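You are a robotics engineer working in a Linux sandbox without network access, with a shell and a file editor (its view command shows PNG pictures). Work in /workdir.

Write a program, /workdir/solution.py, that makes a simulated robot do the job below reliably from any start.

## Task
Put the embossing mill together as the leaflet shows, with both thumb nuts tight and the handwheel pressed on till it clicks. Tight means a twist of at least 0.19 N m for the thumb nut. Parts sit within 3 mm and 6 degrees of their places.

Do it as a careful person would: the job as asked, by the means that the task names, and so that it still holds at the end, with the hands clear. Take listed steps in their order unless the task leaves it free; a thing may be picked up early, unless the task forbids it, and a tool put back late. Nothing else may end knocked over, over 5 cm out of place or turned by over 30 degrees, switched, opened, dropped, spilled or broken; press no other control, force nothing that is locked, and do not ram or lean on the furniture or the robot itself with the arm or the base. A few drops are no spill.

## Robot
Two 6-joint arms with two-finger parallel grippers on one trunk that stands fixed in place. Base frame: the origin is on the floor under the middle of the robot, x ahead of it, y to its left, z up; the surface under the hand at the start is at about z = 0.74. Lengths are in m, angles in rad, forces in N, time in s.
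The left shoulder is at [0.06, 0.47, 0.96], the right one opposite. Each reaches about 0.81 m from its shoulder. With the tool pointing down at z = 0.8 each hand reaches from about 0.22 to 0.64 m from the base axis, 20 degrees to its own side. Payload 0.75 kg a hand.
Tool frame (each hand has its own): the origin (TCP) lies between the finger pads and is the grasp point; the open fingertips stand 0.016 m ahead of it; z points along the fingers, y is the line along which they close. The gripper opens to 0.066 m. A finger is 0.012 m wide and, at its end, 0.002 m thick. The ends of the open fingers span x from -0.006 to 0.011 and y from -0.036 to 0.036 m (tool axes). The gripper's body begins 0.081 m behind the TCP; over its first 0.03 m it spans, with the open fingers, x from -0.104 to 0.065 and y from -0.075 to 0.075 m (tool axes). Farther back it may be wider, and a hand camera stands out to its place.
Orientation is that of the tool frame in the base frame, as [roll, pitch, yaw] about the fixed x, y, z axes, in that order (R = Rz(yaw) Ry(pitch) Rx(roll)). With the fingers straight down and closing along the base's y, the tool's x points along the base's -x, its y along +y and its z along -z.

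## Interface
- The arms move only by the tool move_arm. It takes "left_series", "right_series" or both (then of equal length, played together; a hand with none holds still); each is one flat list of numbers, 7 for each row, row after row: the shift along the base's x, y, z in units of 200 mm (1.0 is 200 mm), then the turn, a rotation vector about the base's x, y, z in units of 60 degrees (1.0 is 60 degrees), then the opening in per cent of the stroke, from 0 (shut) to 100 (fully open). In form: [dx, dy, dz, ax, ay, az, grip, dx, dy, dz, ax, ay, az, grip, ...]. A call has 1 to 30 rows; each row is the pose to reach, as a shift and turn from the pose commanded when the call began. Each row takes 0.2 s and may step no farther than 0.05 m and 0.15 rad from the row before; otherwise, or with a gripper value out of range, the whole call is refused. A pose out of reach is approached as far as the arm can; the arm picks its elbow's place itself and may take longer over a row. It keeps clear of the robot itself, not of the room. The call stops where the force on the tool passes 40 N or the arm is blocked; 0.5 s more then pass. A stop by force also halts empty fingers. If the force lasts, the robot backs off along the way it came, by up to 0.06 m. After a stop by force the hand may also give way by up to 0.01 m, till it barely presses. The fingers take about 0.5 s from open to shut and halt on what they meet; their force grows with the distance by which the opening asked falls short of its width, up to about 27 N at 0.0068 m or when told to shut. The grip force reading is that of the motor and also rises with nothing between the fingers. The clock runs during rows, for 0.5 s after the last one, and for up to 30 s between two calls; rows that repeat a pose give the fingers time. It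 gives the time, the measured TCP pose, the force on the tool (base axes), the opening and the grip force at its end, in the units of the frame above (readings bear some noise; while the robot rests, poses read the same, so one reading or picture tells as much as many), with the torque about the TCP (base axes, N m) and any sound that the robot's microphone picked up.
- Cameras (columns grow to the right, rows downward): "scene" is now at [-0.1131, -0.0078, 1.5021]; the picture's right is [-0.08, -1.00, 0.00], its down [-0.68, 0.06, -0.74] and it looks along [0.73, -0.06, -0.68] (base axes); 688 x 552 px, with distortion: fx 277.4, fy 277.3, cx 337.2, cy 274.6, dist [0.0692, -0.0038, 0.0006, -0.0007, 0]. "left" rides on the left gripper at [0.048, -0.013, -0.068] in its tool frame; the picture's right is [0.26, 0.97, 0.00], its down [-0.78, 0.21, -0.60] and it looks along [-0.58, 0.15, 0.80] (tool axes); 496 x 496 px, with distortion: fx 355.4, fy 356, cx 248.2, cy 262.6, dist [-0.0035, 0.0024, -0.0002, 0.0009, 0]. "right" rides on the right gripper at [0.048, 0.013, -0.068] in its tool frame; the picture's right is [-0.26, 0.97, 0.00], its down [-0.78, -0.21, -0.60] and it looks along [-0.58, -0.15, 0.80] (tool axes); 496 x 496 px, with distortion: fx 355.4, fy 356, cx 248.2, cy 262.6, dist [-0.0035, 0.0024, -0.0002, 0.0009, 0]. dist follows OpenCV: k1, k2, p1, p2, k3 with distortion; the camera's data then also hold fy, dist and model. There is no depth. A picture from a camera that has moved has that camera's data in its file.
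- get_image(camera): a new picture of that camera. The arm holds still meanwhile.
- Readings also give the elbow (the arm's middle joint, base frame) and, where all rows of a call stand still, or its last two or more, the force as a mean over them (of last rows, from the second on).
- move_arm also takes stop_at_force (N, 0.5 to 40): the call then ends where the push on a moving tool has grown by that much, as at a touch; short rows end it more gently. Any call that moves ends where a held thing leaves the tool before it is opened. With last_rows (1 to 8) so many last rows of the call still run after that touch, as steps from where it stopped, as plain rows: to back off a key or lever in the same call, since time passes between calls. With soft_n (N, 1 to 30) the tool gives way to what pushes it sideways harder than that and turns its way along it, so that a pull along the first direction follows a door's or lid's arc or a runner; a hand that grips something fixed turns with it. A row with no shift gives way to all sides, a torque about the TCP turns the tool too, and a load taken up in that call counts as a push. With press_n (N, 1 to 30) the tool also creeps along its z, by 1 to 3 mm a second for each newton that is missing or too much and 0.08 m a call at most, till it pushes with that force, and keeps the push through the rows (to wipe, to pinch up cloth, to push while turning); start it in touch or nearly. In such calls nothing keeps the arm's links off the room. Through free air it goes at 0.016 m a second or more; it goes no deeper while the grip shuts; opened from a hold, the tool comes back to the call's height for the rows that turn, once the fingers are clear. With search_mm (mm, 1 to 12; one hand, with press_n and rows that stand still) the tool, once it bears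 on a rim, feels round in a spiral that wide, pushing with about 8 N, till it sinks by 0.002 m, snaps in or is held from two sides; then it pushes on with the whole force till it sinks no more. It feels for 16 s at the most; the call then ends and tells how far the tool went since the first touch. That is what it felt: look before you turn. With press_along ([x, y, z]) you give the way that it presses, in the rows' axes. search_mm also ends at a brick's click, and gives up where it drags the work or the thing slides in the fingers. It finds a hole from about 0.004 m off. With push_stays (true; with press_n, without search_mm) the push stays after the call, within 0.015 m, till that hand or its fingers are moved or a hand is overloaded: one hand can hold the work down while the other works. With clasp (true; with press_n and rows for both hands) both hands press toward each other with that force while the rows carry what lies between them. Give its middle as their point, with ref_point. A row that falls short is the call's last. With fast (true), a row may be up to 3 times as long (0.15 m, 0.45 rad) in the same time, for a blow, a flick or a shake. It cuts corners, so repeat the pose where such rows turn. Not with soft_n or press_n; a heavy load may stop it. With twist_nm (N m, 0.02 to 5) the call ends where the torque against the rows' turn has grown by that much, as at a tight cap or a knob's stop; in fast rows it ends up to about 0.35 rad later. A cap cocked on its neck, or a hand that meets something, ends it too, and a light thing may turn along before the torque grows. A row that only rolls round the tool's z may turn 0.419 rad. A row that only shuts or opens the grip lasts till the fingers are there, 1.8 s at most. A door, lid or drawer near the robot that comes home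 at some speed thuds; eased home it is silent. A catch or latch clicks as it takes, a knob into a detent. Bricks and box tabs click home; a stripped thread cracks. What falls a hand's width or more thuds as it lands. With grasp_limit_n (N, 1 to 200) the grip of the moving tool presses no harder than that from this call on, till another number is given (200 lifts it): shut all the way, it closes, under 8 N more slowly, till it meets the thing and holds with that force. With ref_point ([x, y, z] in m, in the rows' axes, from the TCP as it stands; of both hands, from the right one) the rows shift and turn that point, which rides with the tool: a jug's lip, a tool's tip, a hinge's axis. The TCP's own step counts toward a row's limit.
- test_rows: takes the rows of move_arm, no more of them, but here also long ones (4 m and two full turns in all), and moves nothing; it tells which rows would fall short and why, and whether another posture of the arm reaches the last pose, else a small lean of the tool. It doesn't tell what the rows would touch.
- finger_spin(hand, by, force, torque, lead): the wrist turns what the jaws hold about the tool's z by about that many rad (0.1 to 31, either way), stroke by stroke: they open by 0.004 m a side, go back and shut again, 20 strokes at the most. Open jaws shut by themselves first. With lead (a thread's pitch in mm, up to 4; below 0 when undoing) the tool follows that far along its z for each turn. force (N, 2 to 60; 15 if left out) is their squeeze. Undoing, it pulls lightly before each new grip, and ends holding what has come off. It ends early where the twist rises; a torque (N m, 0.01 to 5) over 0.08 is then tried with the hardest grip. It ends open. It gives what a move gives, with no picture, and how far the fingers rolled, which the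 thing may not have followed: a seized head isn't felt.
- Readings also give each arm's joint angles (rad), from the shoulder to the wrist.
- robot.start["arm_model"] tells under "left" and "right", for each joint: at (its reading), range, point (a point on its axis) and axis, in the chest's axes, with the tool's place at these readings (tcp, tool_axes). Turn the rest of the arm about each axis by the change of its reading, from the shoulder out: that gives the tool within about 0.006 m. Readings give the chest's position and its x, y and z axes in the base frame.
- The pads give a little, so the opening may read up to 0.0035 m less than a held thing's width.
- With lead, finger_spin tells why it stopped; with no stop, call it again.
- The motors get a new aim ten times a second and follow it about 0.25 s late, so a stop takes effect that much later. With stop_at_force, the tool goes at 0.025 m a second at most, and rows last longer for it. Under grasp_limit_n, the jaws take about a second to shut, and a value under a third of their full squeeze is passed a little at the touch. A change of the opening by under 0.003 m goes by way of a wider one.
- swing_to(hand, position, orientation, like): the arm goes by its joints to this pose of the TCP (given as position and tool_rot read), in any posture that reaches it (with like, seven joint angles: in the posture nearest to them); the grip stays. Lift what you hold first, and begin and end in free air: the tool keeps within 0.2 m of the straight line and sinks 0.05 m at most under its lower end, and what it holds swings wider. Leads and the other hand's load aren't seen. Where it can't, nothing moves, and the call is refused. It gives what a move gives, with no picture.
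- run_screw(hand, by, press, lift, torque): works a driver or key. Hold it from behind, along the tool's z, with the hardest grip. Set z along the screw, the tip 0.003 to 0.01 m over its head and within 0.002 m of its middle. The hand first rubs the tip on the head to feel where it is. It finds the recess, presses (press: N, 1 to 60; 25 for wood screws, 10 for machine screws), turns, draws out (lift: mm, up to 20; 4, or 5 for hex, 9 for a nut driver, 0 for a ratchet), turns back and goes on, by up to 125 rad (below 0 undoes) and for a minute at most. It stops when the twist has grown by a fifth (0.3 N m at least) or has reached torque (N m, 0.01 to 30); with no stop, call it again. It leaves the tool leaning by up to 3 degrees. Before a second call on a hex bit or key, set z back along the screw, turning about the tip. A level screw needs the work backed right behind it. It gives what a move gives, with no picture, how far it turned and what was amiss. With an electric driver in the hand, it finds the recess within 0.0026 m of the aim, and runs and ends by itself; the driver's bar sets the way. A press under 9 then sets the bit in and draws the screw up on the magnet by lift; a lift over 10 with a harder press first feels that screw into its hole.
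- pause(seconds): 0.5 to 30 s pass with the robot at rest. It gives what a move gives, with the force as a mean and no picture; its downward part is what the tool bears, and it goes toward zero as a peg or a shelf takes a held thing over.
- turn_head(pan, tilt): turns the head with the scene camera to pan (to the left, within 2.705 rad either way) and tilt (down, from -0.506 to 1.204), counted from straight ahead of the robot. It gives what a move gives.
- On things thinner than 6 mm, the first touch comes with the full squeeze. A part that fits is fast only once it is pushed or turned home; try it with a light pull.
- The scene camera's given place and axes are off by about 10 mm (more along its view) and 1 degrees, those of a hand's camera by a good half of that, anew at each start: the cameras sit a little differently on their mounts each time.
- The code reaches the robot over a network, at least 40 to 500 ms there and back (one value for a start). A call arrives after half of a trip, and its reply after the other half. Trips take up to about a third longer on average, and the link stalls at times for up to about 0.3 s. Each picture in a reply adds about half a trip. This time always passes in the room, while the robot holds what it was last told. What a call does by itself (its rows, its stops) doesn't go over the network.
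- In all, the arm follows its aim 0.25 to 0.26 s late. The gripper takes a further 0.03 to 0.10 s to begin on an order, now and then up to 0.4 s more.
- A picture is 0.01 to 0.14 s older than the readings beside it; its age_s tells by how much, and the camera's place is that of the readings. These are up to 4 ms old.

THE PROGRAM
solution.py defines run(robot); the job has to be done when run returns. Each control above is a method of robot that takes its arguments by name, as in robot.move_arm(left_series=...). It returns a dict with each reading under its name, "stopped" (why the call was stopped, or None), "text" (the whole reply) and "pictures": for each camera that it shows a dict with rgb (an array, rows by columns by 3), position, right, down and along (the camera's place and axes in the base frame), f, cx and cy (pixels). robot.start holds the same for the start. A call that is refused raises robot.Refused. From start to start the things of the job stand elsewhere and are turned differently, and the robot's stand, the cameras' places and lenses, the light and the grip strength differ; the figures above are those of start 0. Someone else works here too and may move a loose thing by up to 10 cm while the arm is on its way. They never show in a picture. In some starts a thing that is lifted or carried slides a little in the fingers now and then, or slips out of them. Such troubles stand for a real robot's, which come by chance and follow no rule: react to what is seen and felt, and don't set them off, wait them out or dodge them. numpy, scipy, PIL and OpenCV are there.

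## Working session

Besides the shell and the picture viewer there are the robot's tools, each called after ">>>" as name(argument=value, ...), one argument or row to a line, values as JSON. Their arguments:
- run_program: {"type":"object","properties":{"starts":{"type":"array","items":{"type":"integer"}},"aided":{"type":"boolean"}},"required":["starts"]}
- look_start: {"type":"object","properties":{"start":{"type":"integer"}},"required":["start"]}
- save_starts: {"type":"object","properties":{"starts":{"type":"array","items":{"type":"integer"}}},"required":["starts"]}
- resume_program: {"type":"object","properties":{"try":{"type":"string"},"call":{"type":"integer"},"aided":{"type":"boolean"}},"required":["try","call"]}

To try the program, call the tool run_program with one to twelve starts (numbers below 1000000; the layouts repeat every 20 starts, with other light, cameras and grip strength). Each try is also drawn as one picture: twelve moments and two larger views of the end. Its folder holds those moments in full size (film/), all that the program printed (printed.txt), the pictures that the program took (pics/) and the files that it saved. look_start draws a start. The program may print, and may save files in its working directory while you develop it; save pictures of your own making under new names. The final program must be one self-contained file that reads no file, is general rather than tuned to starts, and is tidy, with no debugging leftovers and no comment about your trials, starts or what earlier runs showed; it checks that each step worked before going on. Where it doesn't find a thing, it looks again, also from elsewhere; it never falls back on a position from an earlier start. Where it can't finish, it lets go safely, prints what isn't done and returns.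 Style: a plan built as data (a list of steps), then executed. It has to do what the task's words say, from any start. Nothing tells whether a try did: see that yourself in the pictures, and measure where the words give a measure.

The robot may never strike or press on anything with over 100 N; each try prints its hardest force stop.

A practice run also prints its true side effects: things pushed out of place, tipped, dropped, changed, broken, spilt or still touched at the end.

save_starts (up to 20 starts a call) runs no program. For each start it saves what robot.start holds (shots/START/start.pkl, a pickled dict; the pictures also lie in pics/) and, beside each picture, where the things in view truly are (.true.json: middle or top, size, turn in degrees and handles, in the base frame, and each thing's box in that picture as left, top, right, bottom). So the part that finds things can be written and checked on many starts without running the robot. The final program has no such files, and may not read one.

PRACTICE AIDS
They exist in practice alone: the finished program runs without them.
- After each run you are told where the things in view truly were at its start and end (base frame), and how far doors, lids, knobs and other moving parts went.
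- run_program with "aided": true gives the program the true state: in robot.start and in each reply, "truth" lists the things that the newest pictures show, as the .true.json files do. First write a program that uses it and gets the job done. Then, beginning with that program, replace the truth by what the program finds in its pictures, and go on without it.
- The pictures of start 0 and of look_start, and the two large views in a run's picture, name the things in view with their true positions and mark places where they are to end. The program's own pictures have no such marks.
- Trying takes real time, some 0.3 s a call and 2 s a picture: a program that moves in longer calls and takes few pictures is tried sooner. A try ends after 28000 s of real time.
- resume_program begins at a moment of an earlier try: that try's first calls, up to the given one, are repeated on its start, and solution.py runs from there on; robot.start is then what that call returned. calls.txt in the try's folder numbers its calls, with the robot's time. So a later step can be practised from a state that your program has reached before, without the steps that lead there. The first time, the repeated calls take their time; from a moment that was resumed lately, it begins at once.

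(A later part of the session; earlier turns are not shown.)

```bash
cd /workdir && cat src/d_fitting.py src/e_finding.py
```

```text
# ---------------------------------------------------------------- fitting models to pictures

@dataclass
class Fit:
    pose: np.ndarray
    cov: np.ndarray
    score: float        # share of the expected edges that the picture shows
    evidence: float     # edges shown, less those missed; it tells poses apart that show different edges


class Picture:
    """One picture, with its camera's pose and the solids that ride in front of the camera."""

    BINS = 8

    def __init__(self, data, camera=None, fingers=(), white=None):
        self.rgb = np.asarray(data['rgb'])
        self.size = np.array(self.rgb.shape[1::-1])
        self.focal = np.array([data['f'], data.get('fy', data['f'])])
        self.centre = np.array([data['cx'], data['cy']])
        self.dist = np.array(data.get('dist', np.zeros(5)), float)
        self.camera = self.reported(data) if camera is None else camera
        self.fingers, self.white = list(fingers), white
        self.smooth = cv2.GaussianBlur(self.rgb.astype(np.float32), (0, 0), 0.9)
        mixed = self.smooth @ np.array([[0.4, 1.5, 0], [0.4, -1.5, 1.2], [0.2, 0, -1.2]], np.float32)
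        self.dx, self.dy = (cv2.Sobel(mixed, -1, a, 1 - a, scale=0.125) for a in (1, 0))
        self.level = 1.2 + 0.022 * cv2.GaussianBlur(mixed[..., 0], (0, 0), 3)
        self._maps = {}

    @staticmethod
    def reported(data):
        axes = np.array([data['right'], data['down'], data['along']]).T
        return pose(np.array(data['position']) * 1000, Rotation.from_matrix(axes).as_matrix())

    @property
    def eye(self):
        return self.camera[:3, 3]

    def project(self, points):
        c = apply(inv(self.camera), points)
        x, y = np.moveaxis(np.clip(c[..., :2] / np.maximum(c[..., 2:], 1e-3), -3, 3), -1, 0)
        k1, k2, p1, p2, k3 = self.dist
        r = x * x + y * y
        radial = 1 + np.minimum(r, 4) * (k1 + np.minimum(r, 4) * (k2 + r * k3))
        return self.centre + self.focal * np.stack([x * radial + 2 * p1 * x * y + p2 * (r + 2 * x * x),
                                                    y * radial + 2 * p2 * x * y + p1 * (r + 2 * y * y)], -1)

    def rays(self, pixels):
        flat = ((np.array(pixels, float).reshape(-1, 1, 2) - self.centre) / self.focal)
        flat = cv2.undistortPoints(flat, np.eye(3), self.dist)[:, 0]
        return unit(np.c_[flat, np.ones(len(flat))] @ self.camera[:3, :3].T)

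    def on_plane(self, pixels, z):
        rays = self.rays(pixels)
        return self.eye + rays * (z - self.eye[2]) / np.minimum(rays[:, 2:], -1e-3)

    def inside(self, pixels, margin=3):
        return ((pixels > margin) & (pixels < self.size - 1 - margin)).all(-1)

    @staticmethod
    def sample(image, pixels):
        pixels = np.asarray(pixels, np.float32)
        return cv2.remap(image, pixels[..., 0], pixels[..., 1], cv2.INTER_LINEAR, borderMode=cv2.BORDER_REPLICATE)

    def edge_maps(self, blur):
        """For each edge direction, how near each pixel is to such an edge."""
        if blur not in self._maps:
            xx, xy, yy = ((a * b).sum(-1) for a, b in ((self.dx, self.dx), (self.dx, self.dy), (self.dy, self.dy)))
            disc = cv2.getStructuringElement(cv2.MORPH_ELLIPSE, (2 * (blur // 2) + 1,) * 2)
            maps = []
            for phase in np.arange(self.BINS) * np.pi / self.BINS:
                c, s = np.cos(phase), np.sin(phase)
                across = c * c * xx + 2 * c * s * xy + s * s * yy
                strength = np.maximum(across - 3 * (xx + yy - across), 0).astype(np.float32)
                near = cv2.GaussianBlur(cv2.dilate(strength / (strength + self.level ** 2), disc), (0, 0), blur / 2)
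                near -= 0.5 * cv2.blur(near, (4 * blur + 5,) * 2)
                near[[0, -1], :] = near[:, [0, -1]] = 0.15
                maps.append(near)
            self._maps[blur] = np.array(maps)
        return self._maps[blur]


class Edges:
    """The edge points of a shape that a picture should show."""

    def __init__(self, picture, shape, T, others=(), limit=700):
        self.picture = picture
        points, tangents, marks = shape.outline(apply(inv(T), picture.eye))
        world = apply(T, points)
        pixels = picture.project(world)
        along = picture.project(world + 0.1 * tangents @ T[:3, :3].T) - pixels
        distance = np.linalg.norm(world - picture.eye, axis=1)
        density = np.linalg.norm(along, axis=1) * 10 * distance / picture.focal[0]
        keep = np.nonzero(picture.inside(pixels) & (density > 0.25) & (distance > 20))[0]
        keep = keep[np.linspace(0, len(keep) - 1, min(len(keep), 3 * limit)).astype(int)]
        self.points, self.tangents, self.weight = points[:0], tangents[:0], np.zeros(0)
        if len(keep) == 0:
            return
        bodies = [(shape, T)] + list(others) + picture.fingers
        keep = keep[cast(bodies, picture.eye, picture.rays(pixels[keep]))[0] > distance[keep] - 1.0]
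        if len(keep) == 0:
            return
        normals = unit(along[keep] @ [[0, 1], [-1, 0]])
        (d0, s0, n0), (d1, s1, n1) = (cast(bodies, picture.eye, picture.rays(pixels[keep] + k * normals))
                                      for k in (-1.6, 1.6))
        step = np.abs(np.minimum(d0, 1e4) - np.minimum(d1, 1e4))
        weight = np.select([marks[keep] | (s0 != s1), (n0 * n1).sum(1) < 0.8, step > 6], [1.0, 0.6, 0.3], 0.0)
        weight *= (np.minimum(d0, d1) > distance[keep] - 15) & (s0 != GUARD) & (s1 != GUARD)
        self.index = keep[weight > 0]
        self.points, self.tangents = points[self.index], tangents[self.index]
        self.weight = (weight * np.minimum(density[keep], 1))[weight > 0]
        self.sides = np.c_[s0, s1][weight > 0]

    def linearise(self, T):
        """Pixels, normals in the picture, and how the pixels move with a twist of T."""
        project, arm = self.picture.project, self.points @ T[:3, :3].T
        world = arm + T[:3, 3]
        pixels = project(world)
        rate = np.stack([project(world + 0.05 * e) - pixels for e in np.eye(3)], -1) * 20
        normals = unit(np.einsum('nij,nj->ni', rate, self.tangents @ T[:3, :3].T) @ [[0, 1], [-1, 0]])
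        return pixels, normals, np.concatenate([rate, np.cross(arm[:, None], rate)], -1)

    def match(self, pixels, normals, reach):
        """The offset of the likeliest edge along each normal, and how clear that edge is."""
        picture = self.picture
        offsets = np.arange(-np.ceil(2 * reach + 1), np.ceil(2 * reach + 1) + 0.1, 0.5)
        line = pixels[:, None] + offsets[:, None] * normals[:, None]
        tangents = (normals @ [[0, -1], [1, 0]])[:, None]
        dx, dy = (sum(picture.sample(d, line + k * tangents) for k in (-1.5, 0, 1.5)) / 3
                  for d in (picture.dx, picture.dy))
        nx, ny = normals[:, 0, None, None], normals[:, 1, None, None]
        across, along = ((dx * nx + dy * ny) ** 2).sum(-1), ((dy * nx - dx * ny) ** 2).sum(-1)
        strength = np.maximum(across - 2 * along, 0)
        clear = strength / (strength + picture.sample(picture.level, pixels[:, None]) ** 2)
        peak = np.zeros_like(clear)
        peak[:, 1:-1] = (across[:, 1:-1] >= across[:, :-2]) & (across[:, 1:-1] > across[:, 2:])
        best = (peak * clear * strength ** 0.15 * np.exp(-0.5 * (offsets / reach) ** 2)).argmax(1)
        best, rows = np.clip(best, 1, len(offsets) - 2), np.arange(len(best))
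        a, b, c = (np.sqrt(across[rows, best + k]) for k in (-1, 0, 1))
        between = np.clip(0.5 * (a - c) / np.minimum(a - 2 * b + c, -1e-6), -1, 1)
        return offsets[best] + 0.5 * between, (clear * peak)[rows, best]

    def refine(self, T, prior, information, reaches):
        """Robust least squares of the pose against the picture's edges and the prior."""
        for reach in reaches:
            pixels, normals, rate = self.linearise(T)
            offset, clear = self.match(pixels, normals, reach)
            J = np.einsum('ni,nik->nk', normals, rate)
            step = np.zeros(6)
            for _ in range(3):
                agree = 1 / (1 + ((offset - J @ step) / (0.6 * reach)) ** 2) ** 2
                w = self.weight * clear * agree * 0.35
                H = information + J.T @ (J * w[:, None])
                step = np.linalg.solve(H, J.T @ (w * offset) + information @ difference(prior, T))
            T = nudged(T, step)
        shown = clear * np.exp(-0.5 * ((offset - J @ step) / 0.9) ** 2)
        return Fit(T, np.linalg.inv(H), float(shown @ self.weight / (self.weight.sum() + 8)),
                   float((shown - 0.3) @ self.weight))

    def search(self, T, cov, keep=5):
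        """Likely poses within the prior's spread, by a random search over blurred edge maps."""
        rng = np.random.default_rng(0)
        pixels, normals, rate = self.linearise(T)
        root = np.linalg.cholesky(cov)
        some = rng.choice(len(pixels), min(len(pixels), 220), replace=False, p=self.weight / self.weight.sum())
        pixels, normals, weight = pixels[some], normals[some], self.weight[some] / self.weight[some].sum()
        rate = (rate[some] @ root).reshape(-1, 6)
        bins = np.round(np.arctan2(normals[:, 1], normals[:, 0]) * Picture.BINS / np.pi).astype(int) % Picture.BINS
        metric = rate.T @ rate / len(some)

        def rate_all(guesses, blur):
            at = (guesses @ rate.T).astype(np.float32).reshape(len(guesses), -1, 2) + (pixels + 0.5).astype(np.float32)
            at = np.clip(at.astype(np.int32), 0, self.picture.size - 1)
            return self.picture.edge_maps(blur)[bins, at[..., 1], at[..., 0]] @ weight - 0.004 * (guesses ** 2).sum(1)

        def best_apart(guesses, scores, count, gap):
            chosen = []
            while len(chosen) < count and np.isfinite(scores.max()):
                chosen.append(guesses[scores.argmax()])
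                away = guesses - chosen[-1]
                scores = np.where(((away @ metric) * away).sum(1) < gap ** 2, -np.inf, scores)
            return np.array(chosen)

        guesses = rng.normal(size=(int(np.clip(12 * np.trace(metric), 300, 6000)), 6)) * 1.2
        guesses = best_apart(guesses, rate_all(guesses, 8), 4 * keep, 7)
        for blur, stride, count in ((8, 4.0, 3 * keep), (4, 2.5, 3 * keep), (4, 1.6, 2 * keep), (2, 1.2, keep)):
            steps = rng.normal(size=(len(guesses), 90, 6)) @ np.linalg.cholesky(
                np.linalg.inv(metric / stride ** 2 + 2 * np.eye(6))).T
            guesses = np.r_[guesses, (guesses[:, None] + steps).reshape(-1, 6)]
            guesses = best_apart(guesses, rate_all(guesses, blur), count, blur + 1)
        return [nudged(T, root @ g) for g in guesses]


def fit(picture, shape, prior, cov, others=(), keep=5):
    """The pose of a shape in a picture, given a prior pose and its covariance."""
    edges = Edges(picture, shape, prior, others)
    if len(edges.points) < 15:
        return Fit(prior, cov, 0.0, -np.inf)
    information = np.linalg.inv(cov)

    def merit(found):
        off = difference(found.pose, prior)
        return found.score - 0.003 * off @ information @ off

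    fits = []
    for start in [prior] + edges.search(prior, cov, keep):
        fits.append(edges.refine(start, prior, information, (3, 2, 1.5, 1.2)))
    results = []
    for found in sorted(fits, key=merit)[-2:]:
        for reaches in ((2.5, 1.8, 1.3), (1.3, 1.0, 1.0)):
            edges = Edges(picture, shape, found.pose, others)
            found = (edges.refine(found.pose, prior, information, reaches) if len(edges.points) >= 15
                     else Fit(prior, cov, 0.0, -np.inf))
        results.append(found)
    return max(results, key=merit)


# ---------------------------------------------------------------- finding things by colour

def silhouette(picture, solids, T):
    mask = np.zeros(picture.size[::-1], np.uint8)
    for corners in solids:
        pixels = picture.project(apply(T, corners))
        cv2.fillConvexPoly(mask, cv2.convexHull(np.round(pixels).astype(np.int32)), 1)
    return mask


def materials(picture):
    """The likely stuff at each pixel, and its brightness against the table's."""
    level = np.log((picture.smooth + 6) / (picture.white + 6))
    warm, yellow, light = level[..., 0] - level[..., 1], level[..., 1] - level[..., 2], level[..., 1]
    around = cv2.morphologyEx(light.astype(np.float32), cv2.MORPH_CLOSE, np.ones((61, 61)))
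    dark = (light < -0.8) | (light < np.minimum(around - 0.4, -0.4))
    stuff = np.select([(warm < -0.09) & (np.abs(yellow) < 0.15) & (light < -0.2),
                       (warm > 0.42) & (yellow < 0.55 * warm),
                       (warm > 0.29) & (yellow > 0.38) & (warm > 0.48 * yellow),
                       (yellow > 0.44) & (warm > 0.1),
                       (np.abs(warm) < 0.15) & (np.abs(yellow) < 0.2) & dark,
                       (np.abs(warm) < 0.1) & (np.abs(yellow) < 0.14)],
                      [GREEN, RED, BRONZE, BRASS, BLACK, WHITE], 0)
    for shape, T in picture.fingers:
        stuff[cv2.dilate(silhouette(picture, shape.corners, T), np.ones((5, 5))) > 0] = GUARD
    return stuff, light


def on_bench(point):
    return 190 < point[0] < 790 and abs(point[1]) < 560


def blob_guesses(picture, kind, stuff, others):
    """For each patch of the kind's colour that no other thing explains, the lying poses that cover it best."""
    colours = (BRONZE, BRASS) if kind.stuff in (BRONZE, BRASS) else (kind.stuff,)
    free = (stuff != GUARD).astype(np.uint8)
    for shape, T in others:
        alike = [corners for corners, colour in zip(shape.corners, shape.stuff) if colour in colours]
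        free[cv2.dilate(silhouette(picture, alike, T), np.ones((5, 5))) > 0] = 0
    glare = np.ones((9, 9) if BRASS in colours else (3, 3))
    mask = cv2.morphologyEx(np.isin(stuff, colours) & free, cv2.MORPH_CLOSE, glare)
    count, labels, stats, centres = cv2.connectedComponentsWithStats(
        cv2.morphologyEx(mask, cv2.MORPH_OPEN, np.ones((3, 3))))

    def laid(way, pixel):
        height = apply(way, kind.middle)[2] - kind.foot(way)
        rise = -0.25 * height if kind.stuff == GREEN else 7
        return shift(*picture.on_plane(pixel, TABLE + height + rise)[0]) @ way @ shift(*-kind.middle)

    for label in range(1, count):
        blob, centre, area = (labels == label).astype(np.uint8), centres[label], stats[label, cv2.CC_STAT_AREA]
        T = laid(SAME, centre)
        if (area < 40 or not on_bench(T[:3, 3]) or (stuff[blob > 0] == kind.stuff).mean() < 0.25
                or not 0.3 < area / (silhouette(picture, kind.body, T).sum() + 1) < 2.2):
            continue
        rated, guesses = [], []
        for way in kind.lying:
            drawn = cv2.moments(silhouette(picture, kind.body, laid(way, centre)) & free, True)
            if drawn['m00']:
                T = laid(way, 2 * centre - np.array([drawn['m10'], drawn['m01']]) / drawn['m00'])
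                drawn = silhouette(picture, kind.body, T) & free
                overlap = cv2.countNonZero(drawn & blob) / cv2.countNonZero(drawn | blob)
                rated.append((overlap + 0.03 * (way[2, 2] > 0.99), T))
        for overlap, T in sorted(rated, key=lambda r: -r[0]):
            alike = [U for U in guesses if np.abs((T - U)[2, :3]).max() < 0.01]
            if overlap > 0.45 and len(alike) < 2 and all(kind.apart(T, U) > 20 for U in alike):
                guesses.append(T)
        yield guesses


def hole_guesses(picture, kind, stuff, light):
    """Poses of a plate, from pairs of dark spots in a grey surface that lie as far apart as its holes."""
    size = 2 * int(5.5 * picture.focal[0] / (picture.eye[2] - TABLE)) + 1
    spots = cv2.morphologyEx(light.astype(np.float32), cv2.MORPH_BLACKHAT,
                             cv2.getStructuringElement(cv2.MORPH_ELLIPSE, (size, size)))
    _, _, stats, centres = cv2.connectedComponentsWithStats((spots > 0.33).astype(np.uint8))
    pale = (stuff == WHITE) | (picture.smooth.max(-1) > 248)
    grey = cv2.blur(pale.astype(np.float32), (size, size))
    holes = [picture.on_plane(c, TABLE + 18)[0] for c, (_, _, w, h, area) in zip(centres, stats)
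             if max(w, h) < 1.3 * size and area > 0.03 * size ** 2 and grey[int(c[1]), int(c[0])] > 0.4]
    for a, b in combinations([hole for hole in holes if on_bench(hole)], 2):
        between = picture.project(a + np.linspace(0.25, 0.75, 7)[:, None] * (b - a)).astype(int)
        if (abs(np.linalg.norm(b - a) / np.linalg.norm(kind.holes) - 1) < 0.12
                and pale[between[:, 1], between[:, 0]].mean() > 0.6):
            yaw = np.degrees(np.arctan2(*(b - a)[1::-1]) - np.arctan2(*kind.holes[1::-1]))
            yield [shift(*(a + b) / 2 - 8 * EZ) @ turn(EZ, yaw)]


def right_way_round(picture, kind, found, others):
    """The fit, or that of the flipped part if the picture speaks for it."""
    if kind.flip is None:
        return found
    rival = fit(picture, kind.shape, found.pose @ kind.flip, spread(1, 1), others, keep=2)
    overturning = 0.015 * (found.pose[2, 2] - rival.pose[2, 2])
    return rival if rival.evidence > 1.08 * found.evidence + 1 and rival.score > found.score + overturning else found


def find(picture, kind, tilt=0.8, others=()):
    """All things of a kind that lie in view; tilt is how well the camera's own tilt is known."""
    stuff, light = materials(picture)
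    groups = (blob_guesses(picture, kind, stuff, others) if kind.holes is None
              else hole_guesses(picture, kind, stuff, light))
    found = []
    for guesses in groups:
        fits = []
        for T in guesses:
            middle = apply(T, kind.middle)
            slide = np.r_[(middle - picture.eye) / (middle[2] - picture.eye[2]), 0, 0, 0]
            mm, degrees = (10, 9) if kind.stuff == GREEN else (3, 6)
            cov = spread((mm + tilt, mm + tilt, 3), (tilt, tilt, degrees)) + np.outer(slide, slide) * (6 + 2 * tilt) ** 2
            fits.append(fit(picture, kind.shape, T, carried(cov, middle, T[:3, 3]), others))
        best = max(fits, key=lambda f: f.evidence * (1.15 if f.pose[2, 2] > 0.9 else 1), default=None)
        if best and best.score > 0.4 and abs(kind.foot(best.pose) - TABLE - 7) < 22 + 5 * tilt:
            found.append(right_way_round(picture, kind, best, others))
    return sorted(found, key=lambda f: -f.score)


def fit_all(pictures, kind, guesses, others):
    """The pose of a part that several pictures bear out best; its score is their mean."""
    fits = [Fit(T, carried(spread(5, (7, 7, 9)), apply(T, kind.middle), T[:3, 3]), 0, 0) for T in guesses]
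    for turns, picture in enumerate(2 * pictures):
        renewed = []
        for old in fits:
            new = fit(picture, kind.shape, old.pose, old.cov + spread(2, 1), others, keep=3)
            fresh = turns != len(pictures)
            renewed.append(Fit(new.pose, new.cov, fresh * old.score + new.score / len(pictures),
                               fresh * old.evidence + max(new.evidence, 0)))
        fits = []
        for new in sorted(renewed, key=lambda f: -f.evidence):
            if len(fits) < max(4, len(renewed) // 2) and all(kind.apart(new.pose, f.pose) > 8 for f in fits):
                fits.append(new)
    return fits[0]
```

```bash
cd /workdir && cat src/f_arm.py src/g_planning.py
```

```text
# ---------------------------------------------------------------- the arms

SHOULDERS = {'left': np.array([60.0, 470.0, 960.0]), 'right': np.array([60.0, -470.0, 960.0])}
UPPER_ARM, FOREARM, HAND = np.array([59.6, 0.0, 300.0]), 300.0, 199.8
LOWER = np.array([-2.9, -1.7, 0.5, -2.2, 0.3, -2.97])       # the joint ranges that are used
UPPER = np.array([2.9, 1.18, 3.0, 2.2, 2.13, 2.97])
MOUNTS = {'left': pose((47.7, -12.4, -68.2), rotation((-0.5439, -0.4185, 1.264))),
          'right': pose((47.6, 12.7, -67.1), rotation((-0.4483, -0.5822, 1.7591)))}
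DOWN = turn(EY, 180)
STROKE = 66.0
SKY = TABLE + 140       # above this height the hands travel freely


class Trouble(Exception):
    """Something did not go as meant, and has to be tried anew."""


class Lost(Trouble):
    """A part is not where it was put, so that its step has to begin again."""


def about_y(a):
    return np.array([[np.cos(a), 0, np.sin(a)], [0, 1, 0], [-np.sin(a), 0, np.cos(a)]])


def about_z(a):
    return np.array([[np.cos(a), -np.sin(a), 0], [np.sin(a), np.cos(a), 0], [0, 0, 1]])


def forward(side, q):
    upper = about_z(q[0]) @ about_y(q[1])
    fore = upper @ about_y(q[2])
    axes = fore @ about_z(q[3]) @ about_y(q[4]) @ about_z(q[5])
    return pose(SHOULDERS[side] + upper @ UPPER_ARM + FOREARM * fore[:, 2] + HAND * axes[:, 2], axes)


def inverse(side, T):
    wrist = T[:3, 3] - HAND * T[:3, 2] - SHOULDERS[side]
    upper, crook = np.linalg.norm(UPPER_ARM), np.arctan2(UPPER_ARM[0], UPPER_ARM[2])
    bend = np.arccos(np.clip((wrist @ wrist - upper ** 2 - FOREARM ** 2) / (2 * upper * FOREARM), -1, 1))
    pan = np.arctan2(wrist[1], wrist[0])
    lift = (np.arctan2(np.hypot(*wrist[:2]), wrist[2])
            - np.arctan2(FOREARM * np.sin(bend), upper + FOREARM * np.cos(bend)))
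    M = (about_z(pan) @ about_y(lift + bend)).T @ T[:3, :3]
    return np.array([pan, lift - crook, bend + crook, np.arctan2(M[1, 2], M[0, 2]),
                     np.arccos(np.clip(M[2, 2], -1, 1)), np.arctan2(M[2, 1], -M[2, 0])])


def jacobian(side, q):
    T = forward(side, q)
    return np.array([difference(forward(side, q + 1e-5 * e), T) for e in np.eye(6)]).T * 1e5


class Arm:
    """One arm.  Joint angles are as read; the true ones differ by the offsets.

    A joint comes to rest sag beyond its command, and trails it by up to its friction band.
    """

    BAND = np.array([2, 14, 4.5, 2.5, 2.5, 3]) * 1e-3

    def __init__(self, robot, side):
        self.robot, self.side = robot, side
        self.offsets, self.mount, self.white = np.zeros(6), MOUNTS[side], None
        self.sag, self.slack = np.array([0, 0.02, 0.01, 0, 0, 0]), np.zeros(6)
        self.opening = self.gripped = STROKE    # the opening asked for, and the one at which the fingers last shut
        self.held, self.hold = None, None       # the thing in the hand, and its pose in the tool frame
        self.mishaps = []                       # the tool's poses at which something went wrong
        self.clicks = 0                         # how often something was heard to click home
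        self.read(robot.start)
        self.command, self.adrift = self.joints - self.sag, True

    def read(self, reply):
        sign = -1 if self.side == 'left' else 1
        q = np.array(reply[self.side + '_joint angles'])[[0, 1, 3, 4, 5, 6]] * [sign, 1, 1, sign, 1, sign]
        J = jacobian(self.side, q)[:3]
        miss = np.array(reply[self.side + '_position']) * 1000 - forward(self.side, q)[:3, 3]
        self.joints = q + J.T @ np.linalg.solve(J @ J.T + 1e4 * np.eye(3), miss)
        self.width = reply[self.side + '_grip_width'] * 1000
        self.force = np.array(reply[self.side + '_contact_force'])
        self.reply = reply

    def at(self, q):
        return forward(self.side, q + self.offsets)

    @property
    def tool(self):
        return self.at(self.joints)

    def solve(self, T):
        return inverse(self.side, T) - self.offsets

    def strain(self, T):
        """What a pose costs: nothing in mid range, and infinitely much out of reach."""
        q = self.solve(T)
        margin = np.minimum(q - LOWER, UPPER - q)
        if margin.min() < 0 or q[2] + self.offsets[2] < LOWER[2]:
            return np.inf
        return float((np.maximum(0, 1 - margin / [0.3, 0.2, 0.45, 1.5, 0.5, 0.4]) ** 2).sum() * 4)

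    def misgiving(self, T):
        """What it costs that a pose is much like one that has led to trouble."""
        return sum(8 * np.exp(-np.sum((difference(T, U) / np.repeat((8, 0.3), 3)) ** 2)) for U in self.mishaps)

    def picture(self):
        data = self.robot.get_image(camera=self.side)['pictures'][self.side]
        fingers = [(finger_shape(round(self.width, 1), 0.8), self.tool)]
        return Picture(data, self.tool @ self.mount, fingers, self.white)

    # -- moving

    def rows(self, commands):
        start = forward(self.side, self.command)
        twists = [difference(forward(self.side, q), start) for q in commands]
        return [float(v) for t in twists for v in (*t[:3] / 200, *t[3:] / np.radians(60), 100 * self.opening / STROKE)]

    def answered(self, reply, command):
        self.read(reply)
        self.command = command
        self.clicks += any(word in line for line in reply['text'].splitlines() if line.startswith('heard')
                           for word in ('snap', 'click'))
        if reply['stopped']:
            self.command, self.slack, self.adrift = self.joints - self.sag, np.zeros(6), True
            raise Trouble(f'the {self.side} arm was stopped: {reply["stopped"]}')

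    def send(self, commands, **options):
        jump = difference(forward(self.side, commands[0]), forward(self.side, self.command))
        count = 1 + int(max(np.linalg.norm(jump[:3]) / 35, np.linalg.norm(jump[3:]) / 0.11))
        commands = [self.command + (commands[0] - self.command) * i / count for i in range(1, count)] + commands
        for first in range(0, len(commands), 24):
            some = commands[first:first + 24]
            self.answered(self.robot.move_arm(**{self.side + '_series': self.rows(some)}, **options), some[-1])

    def commands(self, path, stride):
        """Commands that lead through the joint path, in steps that make up for sag and friction."""
        q, commands = self.joints, []
        for target in path:
            turned = np.abs(target - q) @ [1, 1, 1, 1, 1, 1]
            between = [self.at(q + t * (target - q)) for t in np.linspace(0, 1, 2 + int(turned / 0.3))]
            steps = np.array([difference(A, B) for A, B in zip(between[1:], between)])
            count = int(np.ceil(len(steps) * max(np.linalg.norm(steps[:, :3], axis=1).max() / stride,
                                                 np.linalg.norm(steps[:, 3:], axis=1).max() / 0.09, 1e-3)))
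            for i in range(1, count + 1):
                self.slack = np.clip(self.slack + 14 * (target - q) / count, -0.9 * self.BAND, 0.9 * self.BAND)
                commands.append(q + (target - q) * i / count - self.sag + self.slack)
            q = target
        return commands

    def follow(self, path, stride=28.0, free=True):
        """Runs through a joint path.  In free air the outcome also corrects the sag."""
        before = path[-2] if len(path) > 1 else self.joints
        commands = self.commands(path, stride)
        self.send(commands + commands[-1:] * (1 + (len(commands) > 4)))
        if free and (self.force[2] > 14 or np.linalg.norm(self.force) > 21):
            raise Trouble(f'the {self.side} hand bears on something')
        if free and self.force[2] < 6:
            moved, lead = self.joints - before, self.command - self.joints
            sliding = moved * np.sign(path[-1] - before) > 0.002 + self.BAND / 2
            self.slack = np.where(sliding, np.sign(moved) * self.BAND, np.clip(lead + self.sag, -self.BAND, self.BAND))
            self.sag = self.slack - lead

    def line(self, T, start=None):
        """The joint path of a straight move."""
        start = self.tool if start is None else start
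        twist = difference(T, start)
        count = 1 + int(np.linalg.norm(twist[:3]) / 15)
        path = [self.solve(nudged(start, twist * i / count)) for i in range(1, count + 1)]
        if any(q[2] + self.offsets[2] < 0.3 or (q < LOWER - 0.2).any() or (q > UPPER + 0.07).any() for q in path):
            raise Trouble(f'the {self.side} arm cannot reach that far')
        return path

    def move(self, T, stride=20.0, free=True):
        self.follow(self.line(T), stride, free)

    def lowest(self, T, width=STROKE):
        points = [apply(T, np.concatenate(hand_shape(round(width)).corners))]
        if self.held:
            points.append(apply(T @ self.hold, self.held.kind.corners))
        return np.concatenate(points)[:, 2].min()

    def raised(self, T):
        """The pose lifted to travelling height, and drawn toward the shoulder if reach calls for it."""
        T = shift(z=max(0, SKY - self.lowest(T))) @ T
        inward = unit((SHOULDERS[self.side] - T[:3, 3]) * [1, 1, 0])
        for _ in range(30):
            if self.solve(T)[2] + min(self.offsets[2], 0) >= LOWER[2]:
                break
            T = shift(*5 * inward) @ T
        return T

    def travel(self, T):
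        """Goes to a pose by way of the free air above the bench."""
        if self.adrift:
            self.anchor()
        self.follow([self.solve(U) for U in (self.raised(self.tool), self.raised(T), T)])

    def anchor(self):
        """Rises into free air and sets the robot's commanded pose outright, so that rows count from a known one."""
        self.follow([self.solve(self.raised(shift(z=10) @ self.tool))], free=False)
        command = self.joints - self.sag
        T = forward(self.side, command)
        self.answered(self.robot.swing_to(hand=self.side, position=(T[:3, 3] / 1000).tolist(),
                                          orientation=Rotation.from_matrix(T[:3, :3]).as_euler('xyz').tolist()), command)
        self.slack, self.adrift = np.zeros(6), False

    def settle(self, T, tolerance=0.4, loose=EZ, tries=5):
        """Brings the tool to a near pose in small steps; along the loose direction it may be farther off."""
        weight = np.zeros((6, 6))
        weight[:3, :3], weight[3:, 3:] = np.eye(3) - 0.72 * np.outer(loose, loose), 35 * np.eye(3)
        for _ in range(tries):
            miss = weight @ difference(T, self.tool)
            if np.linalg.norm(miss) < tolerance:
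                break
            if np.linalg.norm(miss) > 2.5:
                self.move(T, stride=8.0)
                continue
            J = weight @ jacobian(self.side, self.joints + self.offsets)
            step = np.linalg.solve(J.T @ J + np.diag((1800 * self.BAND) ** 2 * 10), J.T @ miss)
            self.follow([self.joints + step * (np.abs(step) > 0.0003)])

    def push(self, vector):
        """Shifts the command, whether the tool can follow or not."""
        self.send([inverse(self.side, shift(*vector) @ forward(self.side, self.command))])

    def creep(self, T, tolerance):
        """Shifts the command step by step, till the tool has come to a near place."""
        for _ in range(8):
            miss = (T - self.tool)[:3, 3]
            if np.linalg.norm(miss) > tolerance:
                self.push(0.7 * miss / max(1, np.linalg.norm(miss) / 3))

    def roll(self, angle):
        """Turns the hand about the line between its pads, till the last joint stands at that angle."""
        start, change = forward(self.side, self.command), angle - self.command[5]
        count = 1 + int(abs(change) / 0.4)
        rows = [float(v) for i in [*range(1, count + 1), count]
                for v in (0, 0, 0, *start[:3, 2] * change * i / count / np.radians(60), 100 * self.opening / STROKE)]
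        reply = self.robot.move_arm(**{self.side + '_series': rows}, ref_point=(PAD * start[:3, 0] / 1000).tolist())
        self.answered(reply, inverse(self.side, start @ about(PAD * EX, EZ, np.degrees(change))))

    @property
    def twist(self):
        """The torque with which the tool turns things about its axis, in N m."""
        return -np.array(self.reply[self.side + '_wrist_torque']) @ self.tool[:3, 2]

    def relax(self):
        """Stops pushing: commands the place where the arm is."""
        self.slack = np.zeros(6)
        count = 2 + int(np.abs(self.joints - self.sag - self.command).max() / 0.02)
        self.send([self.command + t * (self.joints - self.sag - self.command) for t in np.linspace(0, 1, count)[1:]])

    def open(self, width=STROKE):
        self.opening = min(width, STROKE)
        self.send([self.command])

    def shut(self, limit=200):
        self.opening = 0.0
        self.send([self.command], grasp_limit_n=limit)
        self.gripped = self.width


# ---------------------------------------------------------------- choosing grips and views

STEEPEST = 38.0     # how far the hand can lean with its fingertips on the table, in degrees


@dataclass(eq=False)
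class Thing:
    kind: Kind
    pose: np.ndarray
    examined: bool = False      # it has been seen from several sides, so that its way round is sure

    @property
    def body(self):
        return self.kind.shape, self.pose

    @property
    def middle(self):
        return apply(self.pose, self.kind.middle)


@dataclass
class Site:
    """Where a part is to be gripped or let go, and what the hand has to keep clear of there."""
    pose: np.ndarray
    things: list
    floor: float = TABLE
    way: np.ndarray = None      # the direction in which the hand comes and goes; by default its own
    play: float = 7.0           # how far the fingers stand off the part on each side
    upright: bool = False       # the tool has to stand in line with the part
    twins: list = None          # the part's turns that will do here, if not all of them
    room: float = 0.5           # the least gap that the hand has to keep


@dataclass
class Choice:
    arm: Arm
    grip: np.ndarray
    width: float
    tools: list                 # the tool's pose at each site
    cost: float


def gap(shape, T, things):
    """Roughly the least distance between a shape and the things, up to 10 mm."""
    least, points = 10.0, apply(T, shape.edges[:, :3])
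    for thing in things:
        local = apply(inv(thing.pose), points)
        corners = thing.kind.corners
        local = local[((local > corners.min(0) - 10) & (local < corners.max(0) + 10)).all(1)]
        if len(local):
            rim = apply(inv(T) @ thing.pose, thing.kind.shape.edges[::2, :3])
            least = min(least, -thing.kind.shape.depth(local).max(), -shape.depth(rim).max())
    return least


def withdrawn(tool, site, distance):
    return shift(*distance * (-tool[:3, 2] if site.way is None else site.way)) @ tool


def crowding(tool, width, site):
    """What it costs that the open hand comes near things on its way in and out."""
    hand = hand_shape(round(min(width + 2 * site.play, STROKE)))
    least = 3 + apply(tool, np.concatenate(hand.corners))[:, 2].min() - site.floor
    least = least if least > 3 + site.room else -np.inf
    for distance in (0, 12, 30, 55):
        if least > site.room:
            least = min(least, gap(hand, withdrawn(tool, site, distance), site.things))
    return max(0.0, 8 - least) ** 2 / 10 if least > site.room else np.inf


def choose(arms, kind, sites, grips=None):
    """The arm and grip that serve best at all the sites, or None."""
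    options = []
    for arm in arms:
        for hold, width, cost in grips or kind.grips:
            ranked = []
            for site in sites:
                tools = [T for T in (site.pose @ twin @ hold for twin in site.twins or kind.twins)
                         if T[2, 2] < (-0.995 if site.upright else -0.6)]
                costs = [arm.strain(T) + 0.5 * arm.strain(withdrawn(T, site, 25)) + 6 * (1 + T[2, 2])
                         + (abs(arm.solve(T)[5]) if site.upright else 0) for T in tools]
                ranked.append(sorted((r for r in zip(costs, tools) if r[0] < np.inf), key=lambda r: r[0]))
            if all(ranked):
                options.append((cost + sum(r[0][0] for r in ranked), cost, arm, hold, width, ranked))
    best = None
    for bound, cost, arm, hold, width, ranked in sorted(options, key=lambda option: option[0]):
        if best and bound >= best.cost:
            break
        tools = []
        for site, candidates in zip(sites, ranked):
            least, tool = np.inf, None
            for strain, T in candidates if cost < np.inf else ():
                if strain < least and (total := strain + arm.misgiving(T) + crowding(T, width, site)) < least:
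                    least, tool = total, T
            cost += least
            tools.append(tool)
        if cost < (best.cost if best else np.inf):
            best = Choice(arm, hold, width, tools, cost)
    return best


def laying(kind, grip):
    """What it costs to lay a part so gripped into its handiest rest, and the turn from which it tips into that."""
    ways = []
    for number, rest in enumerate(kind.rests):
        T = min((rest @ twin for twin in kind.twins), key=lambda T: (T @ grip)[2, 2])
        along = (T @ grip)[:3, 2]
        tilt = max(0, angle(along, -EZ) - STEEPEST)
        ways.append((max(tilt, kind.steady), 20 * number + tilt / 2, turn(unit(np.cross(along, -EZ)), tilt) @ T))
    return min(ways, key=lambda way: way[:2])[1:]


def view(arm, point, distance, roll=0.0, lean=0.0):
    """A pose from which the hand's camera sees a point above the fingertips, rolled and leaning about as wished."""
    sight = unit(np.array([12.0, 0, 16]) - arm.mount[:3, 3])
    bearing = np.degrees(np.arctan2(*(point - SHOULDERS[arm.side])[1::-1]))
    rated = []
    for r in range(-150, 151, 15):
        for tilt in range(-10, 51, 10):
            T = turn(EZ, bearing) @ turn(EY, -tilt) @ turn(EZ, r) @ DOWN
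            T[:3, 3] = point - apply(T, arm.mount[:3, 3] + distance * sight)
            if arm.lowest(T) > SKY - 5 and T[0, 3] > 240:
                rated.append((arm.strain(T) + abs(r - roll) / 30 + abs(tilt - lean) / 10, T))
    cost, T = min(rated, key=lambda r: r[0], default=(np.inf, None))
    return T if cost < np.inf else None
```

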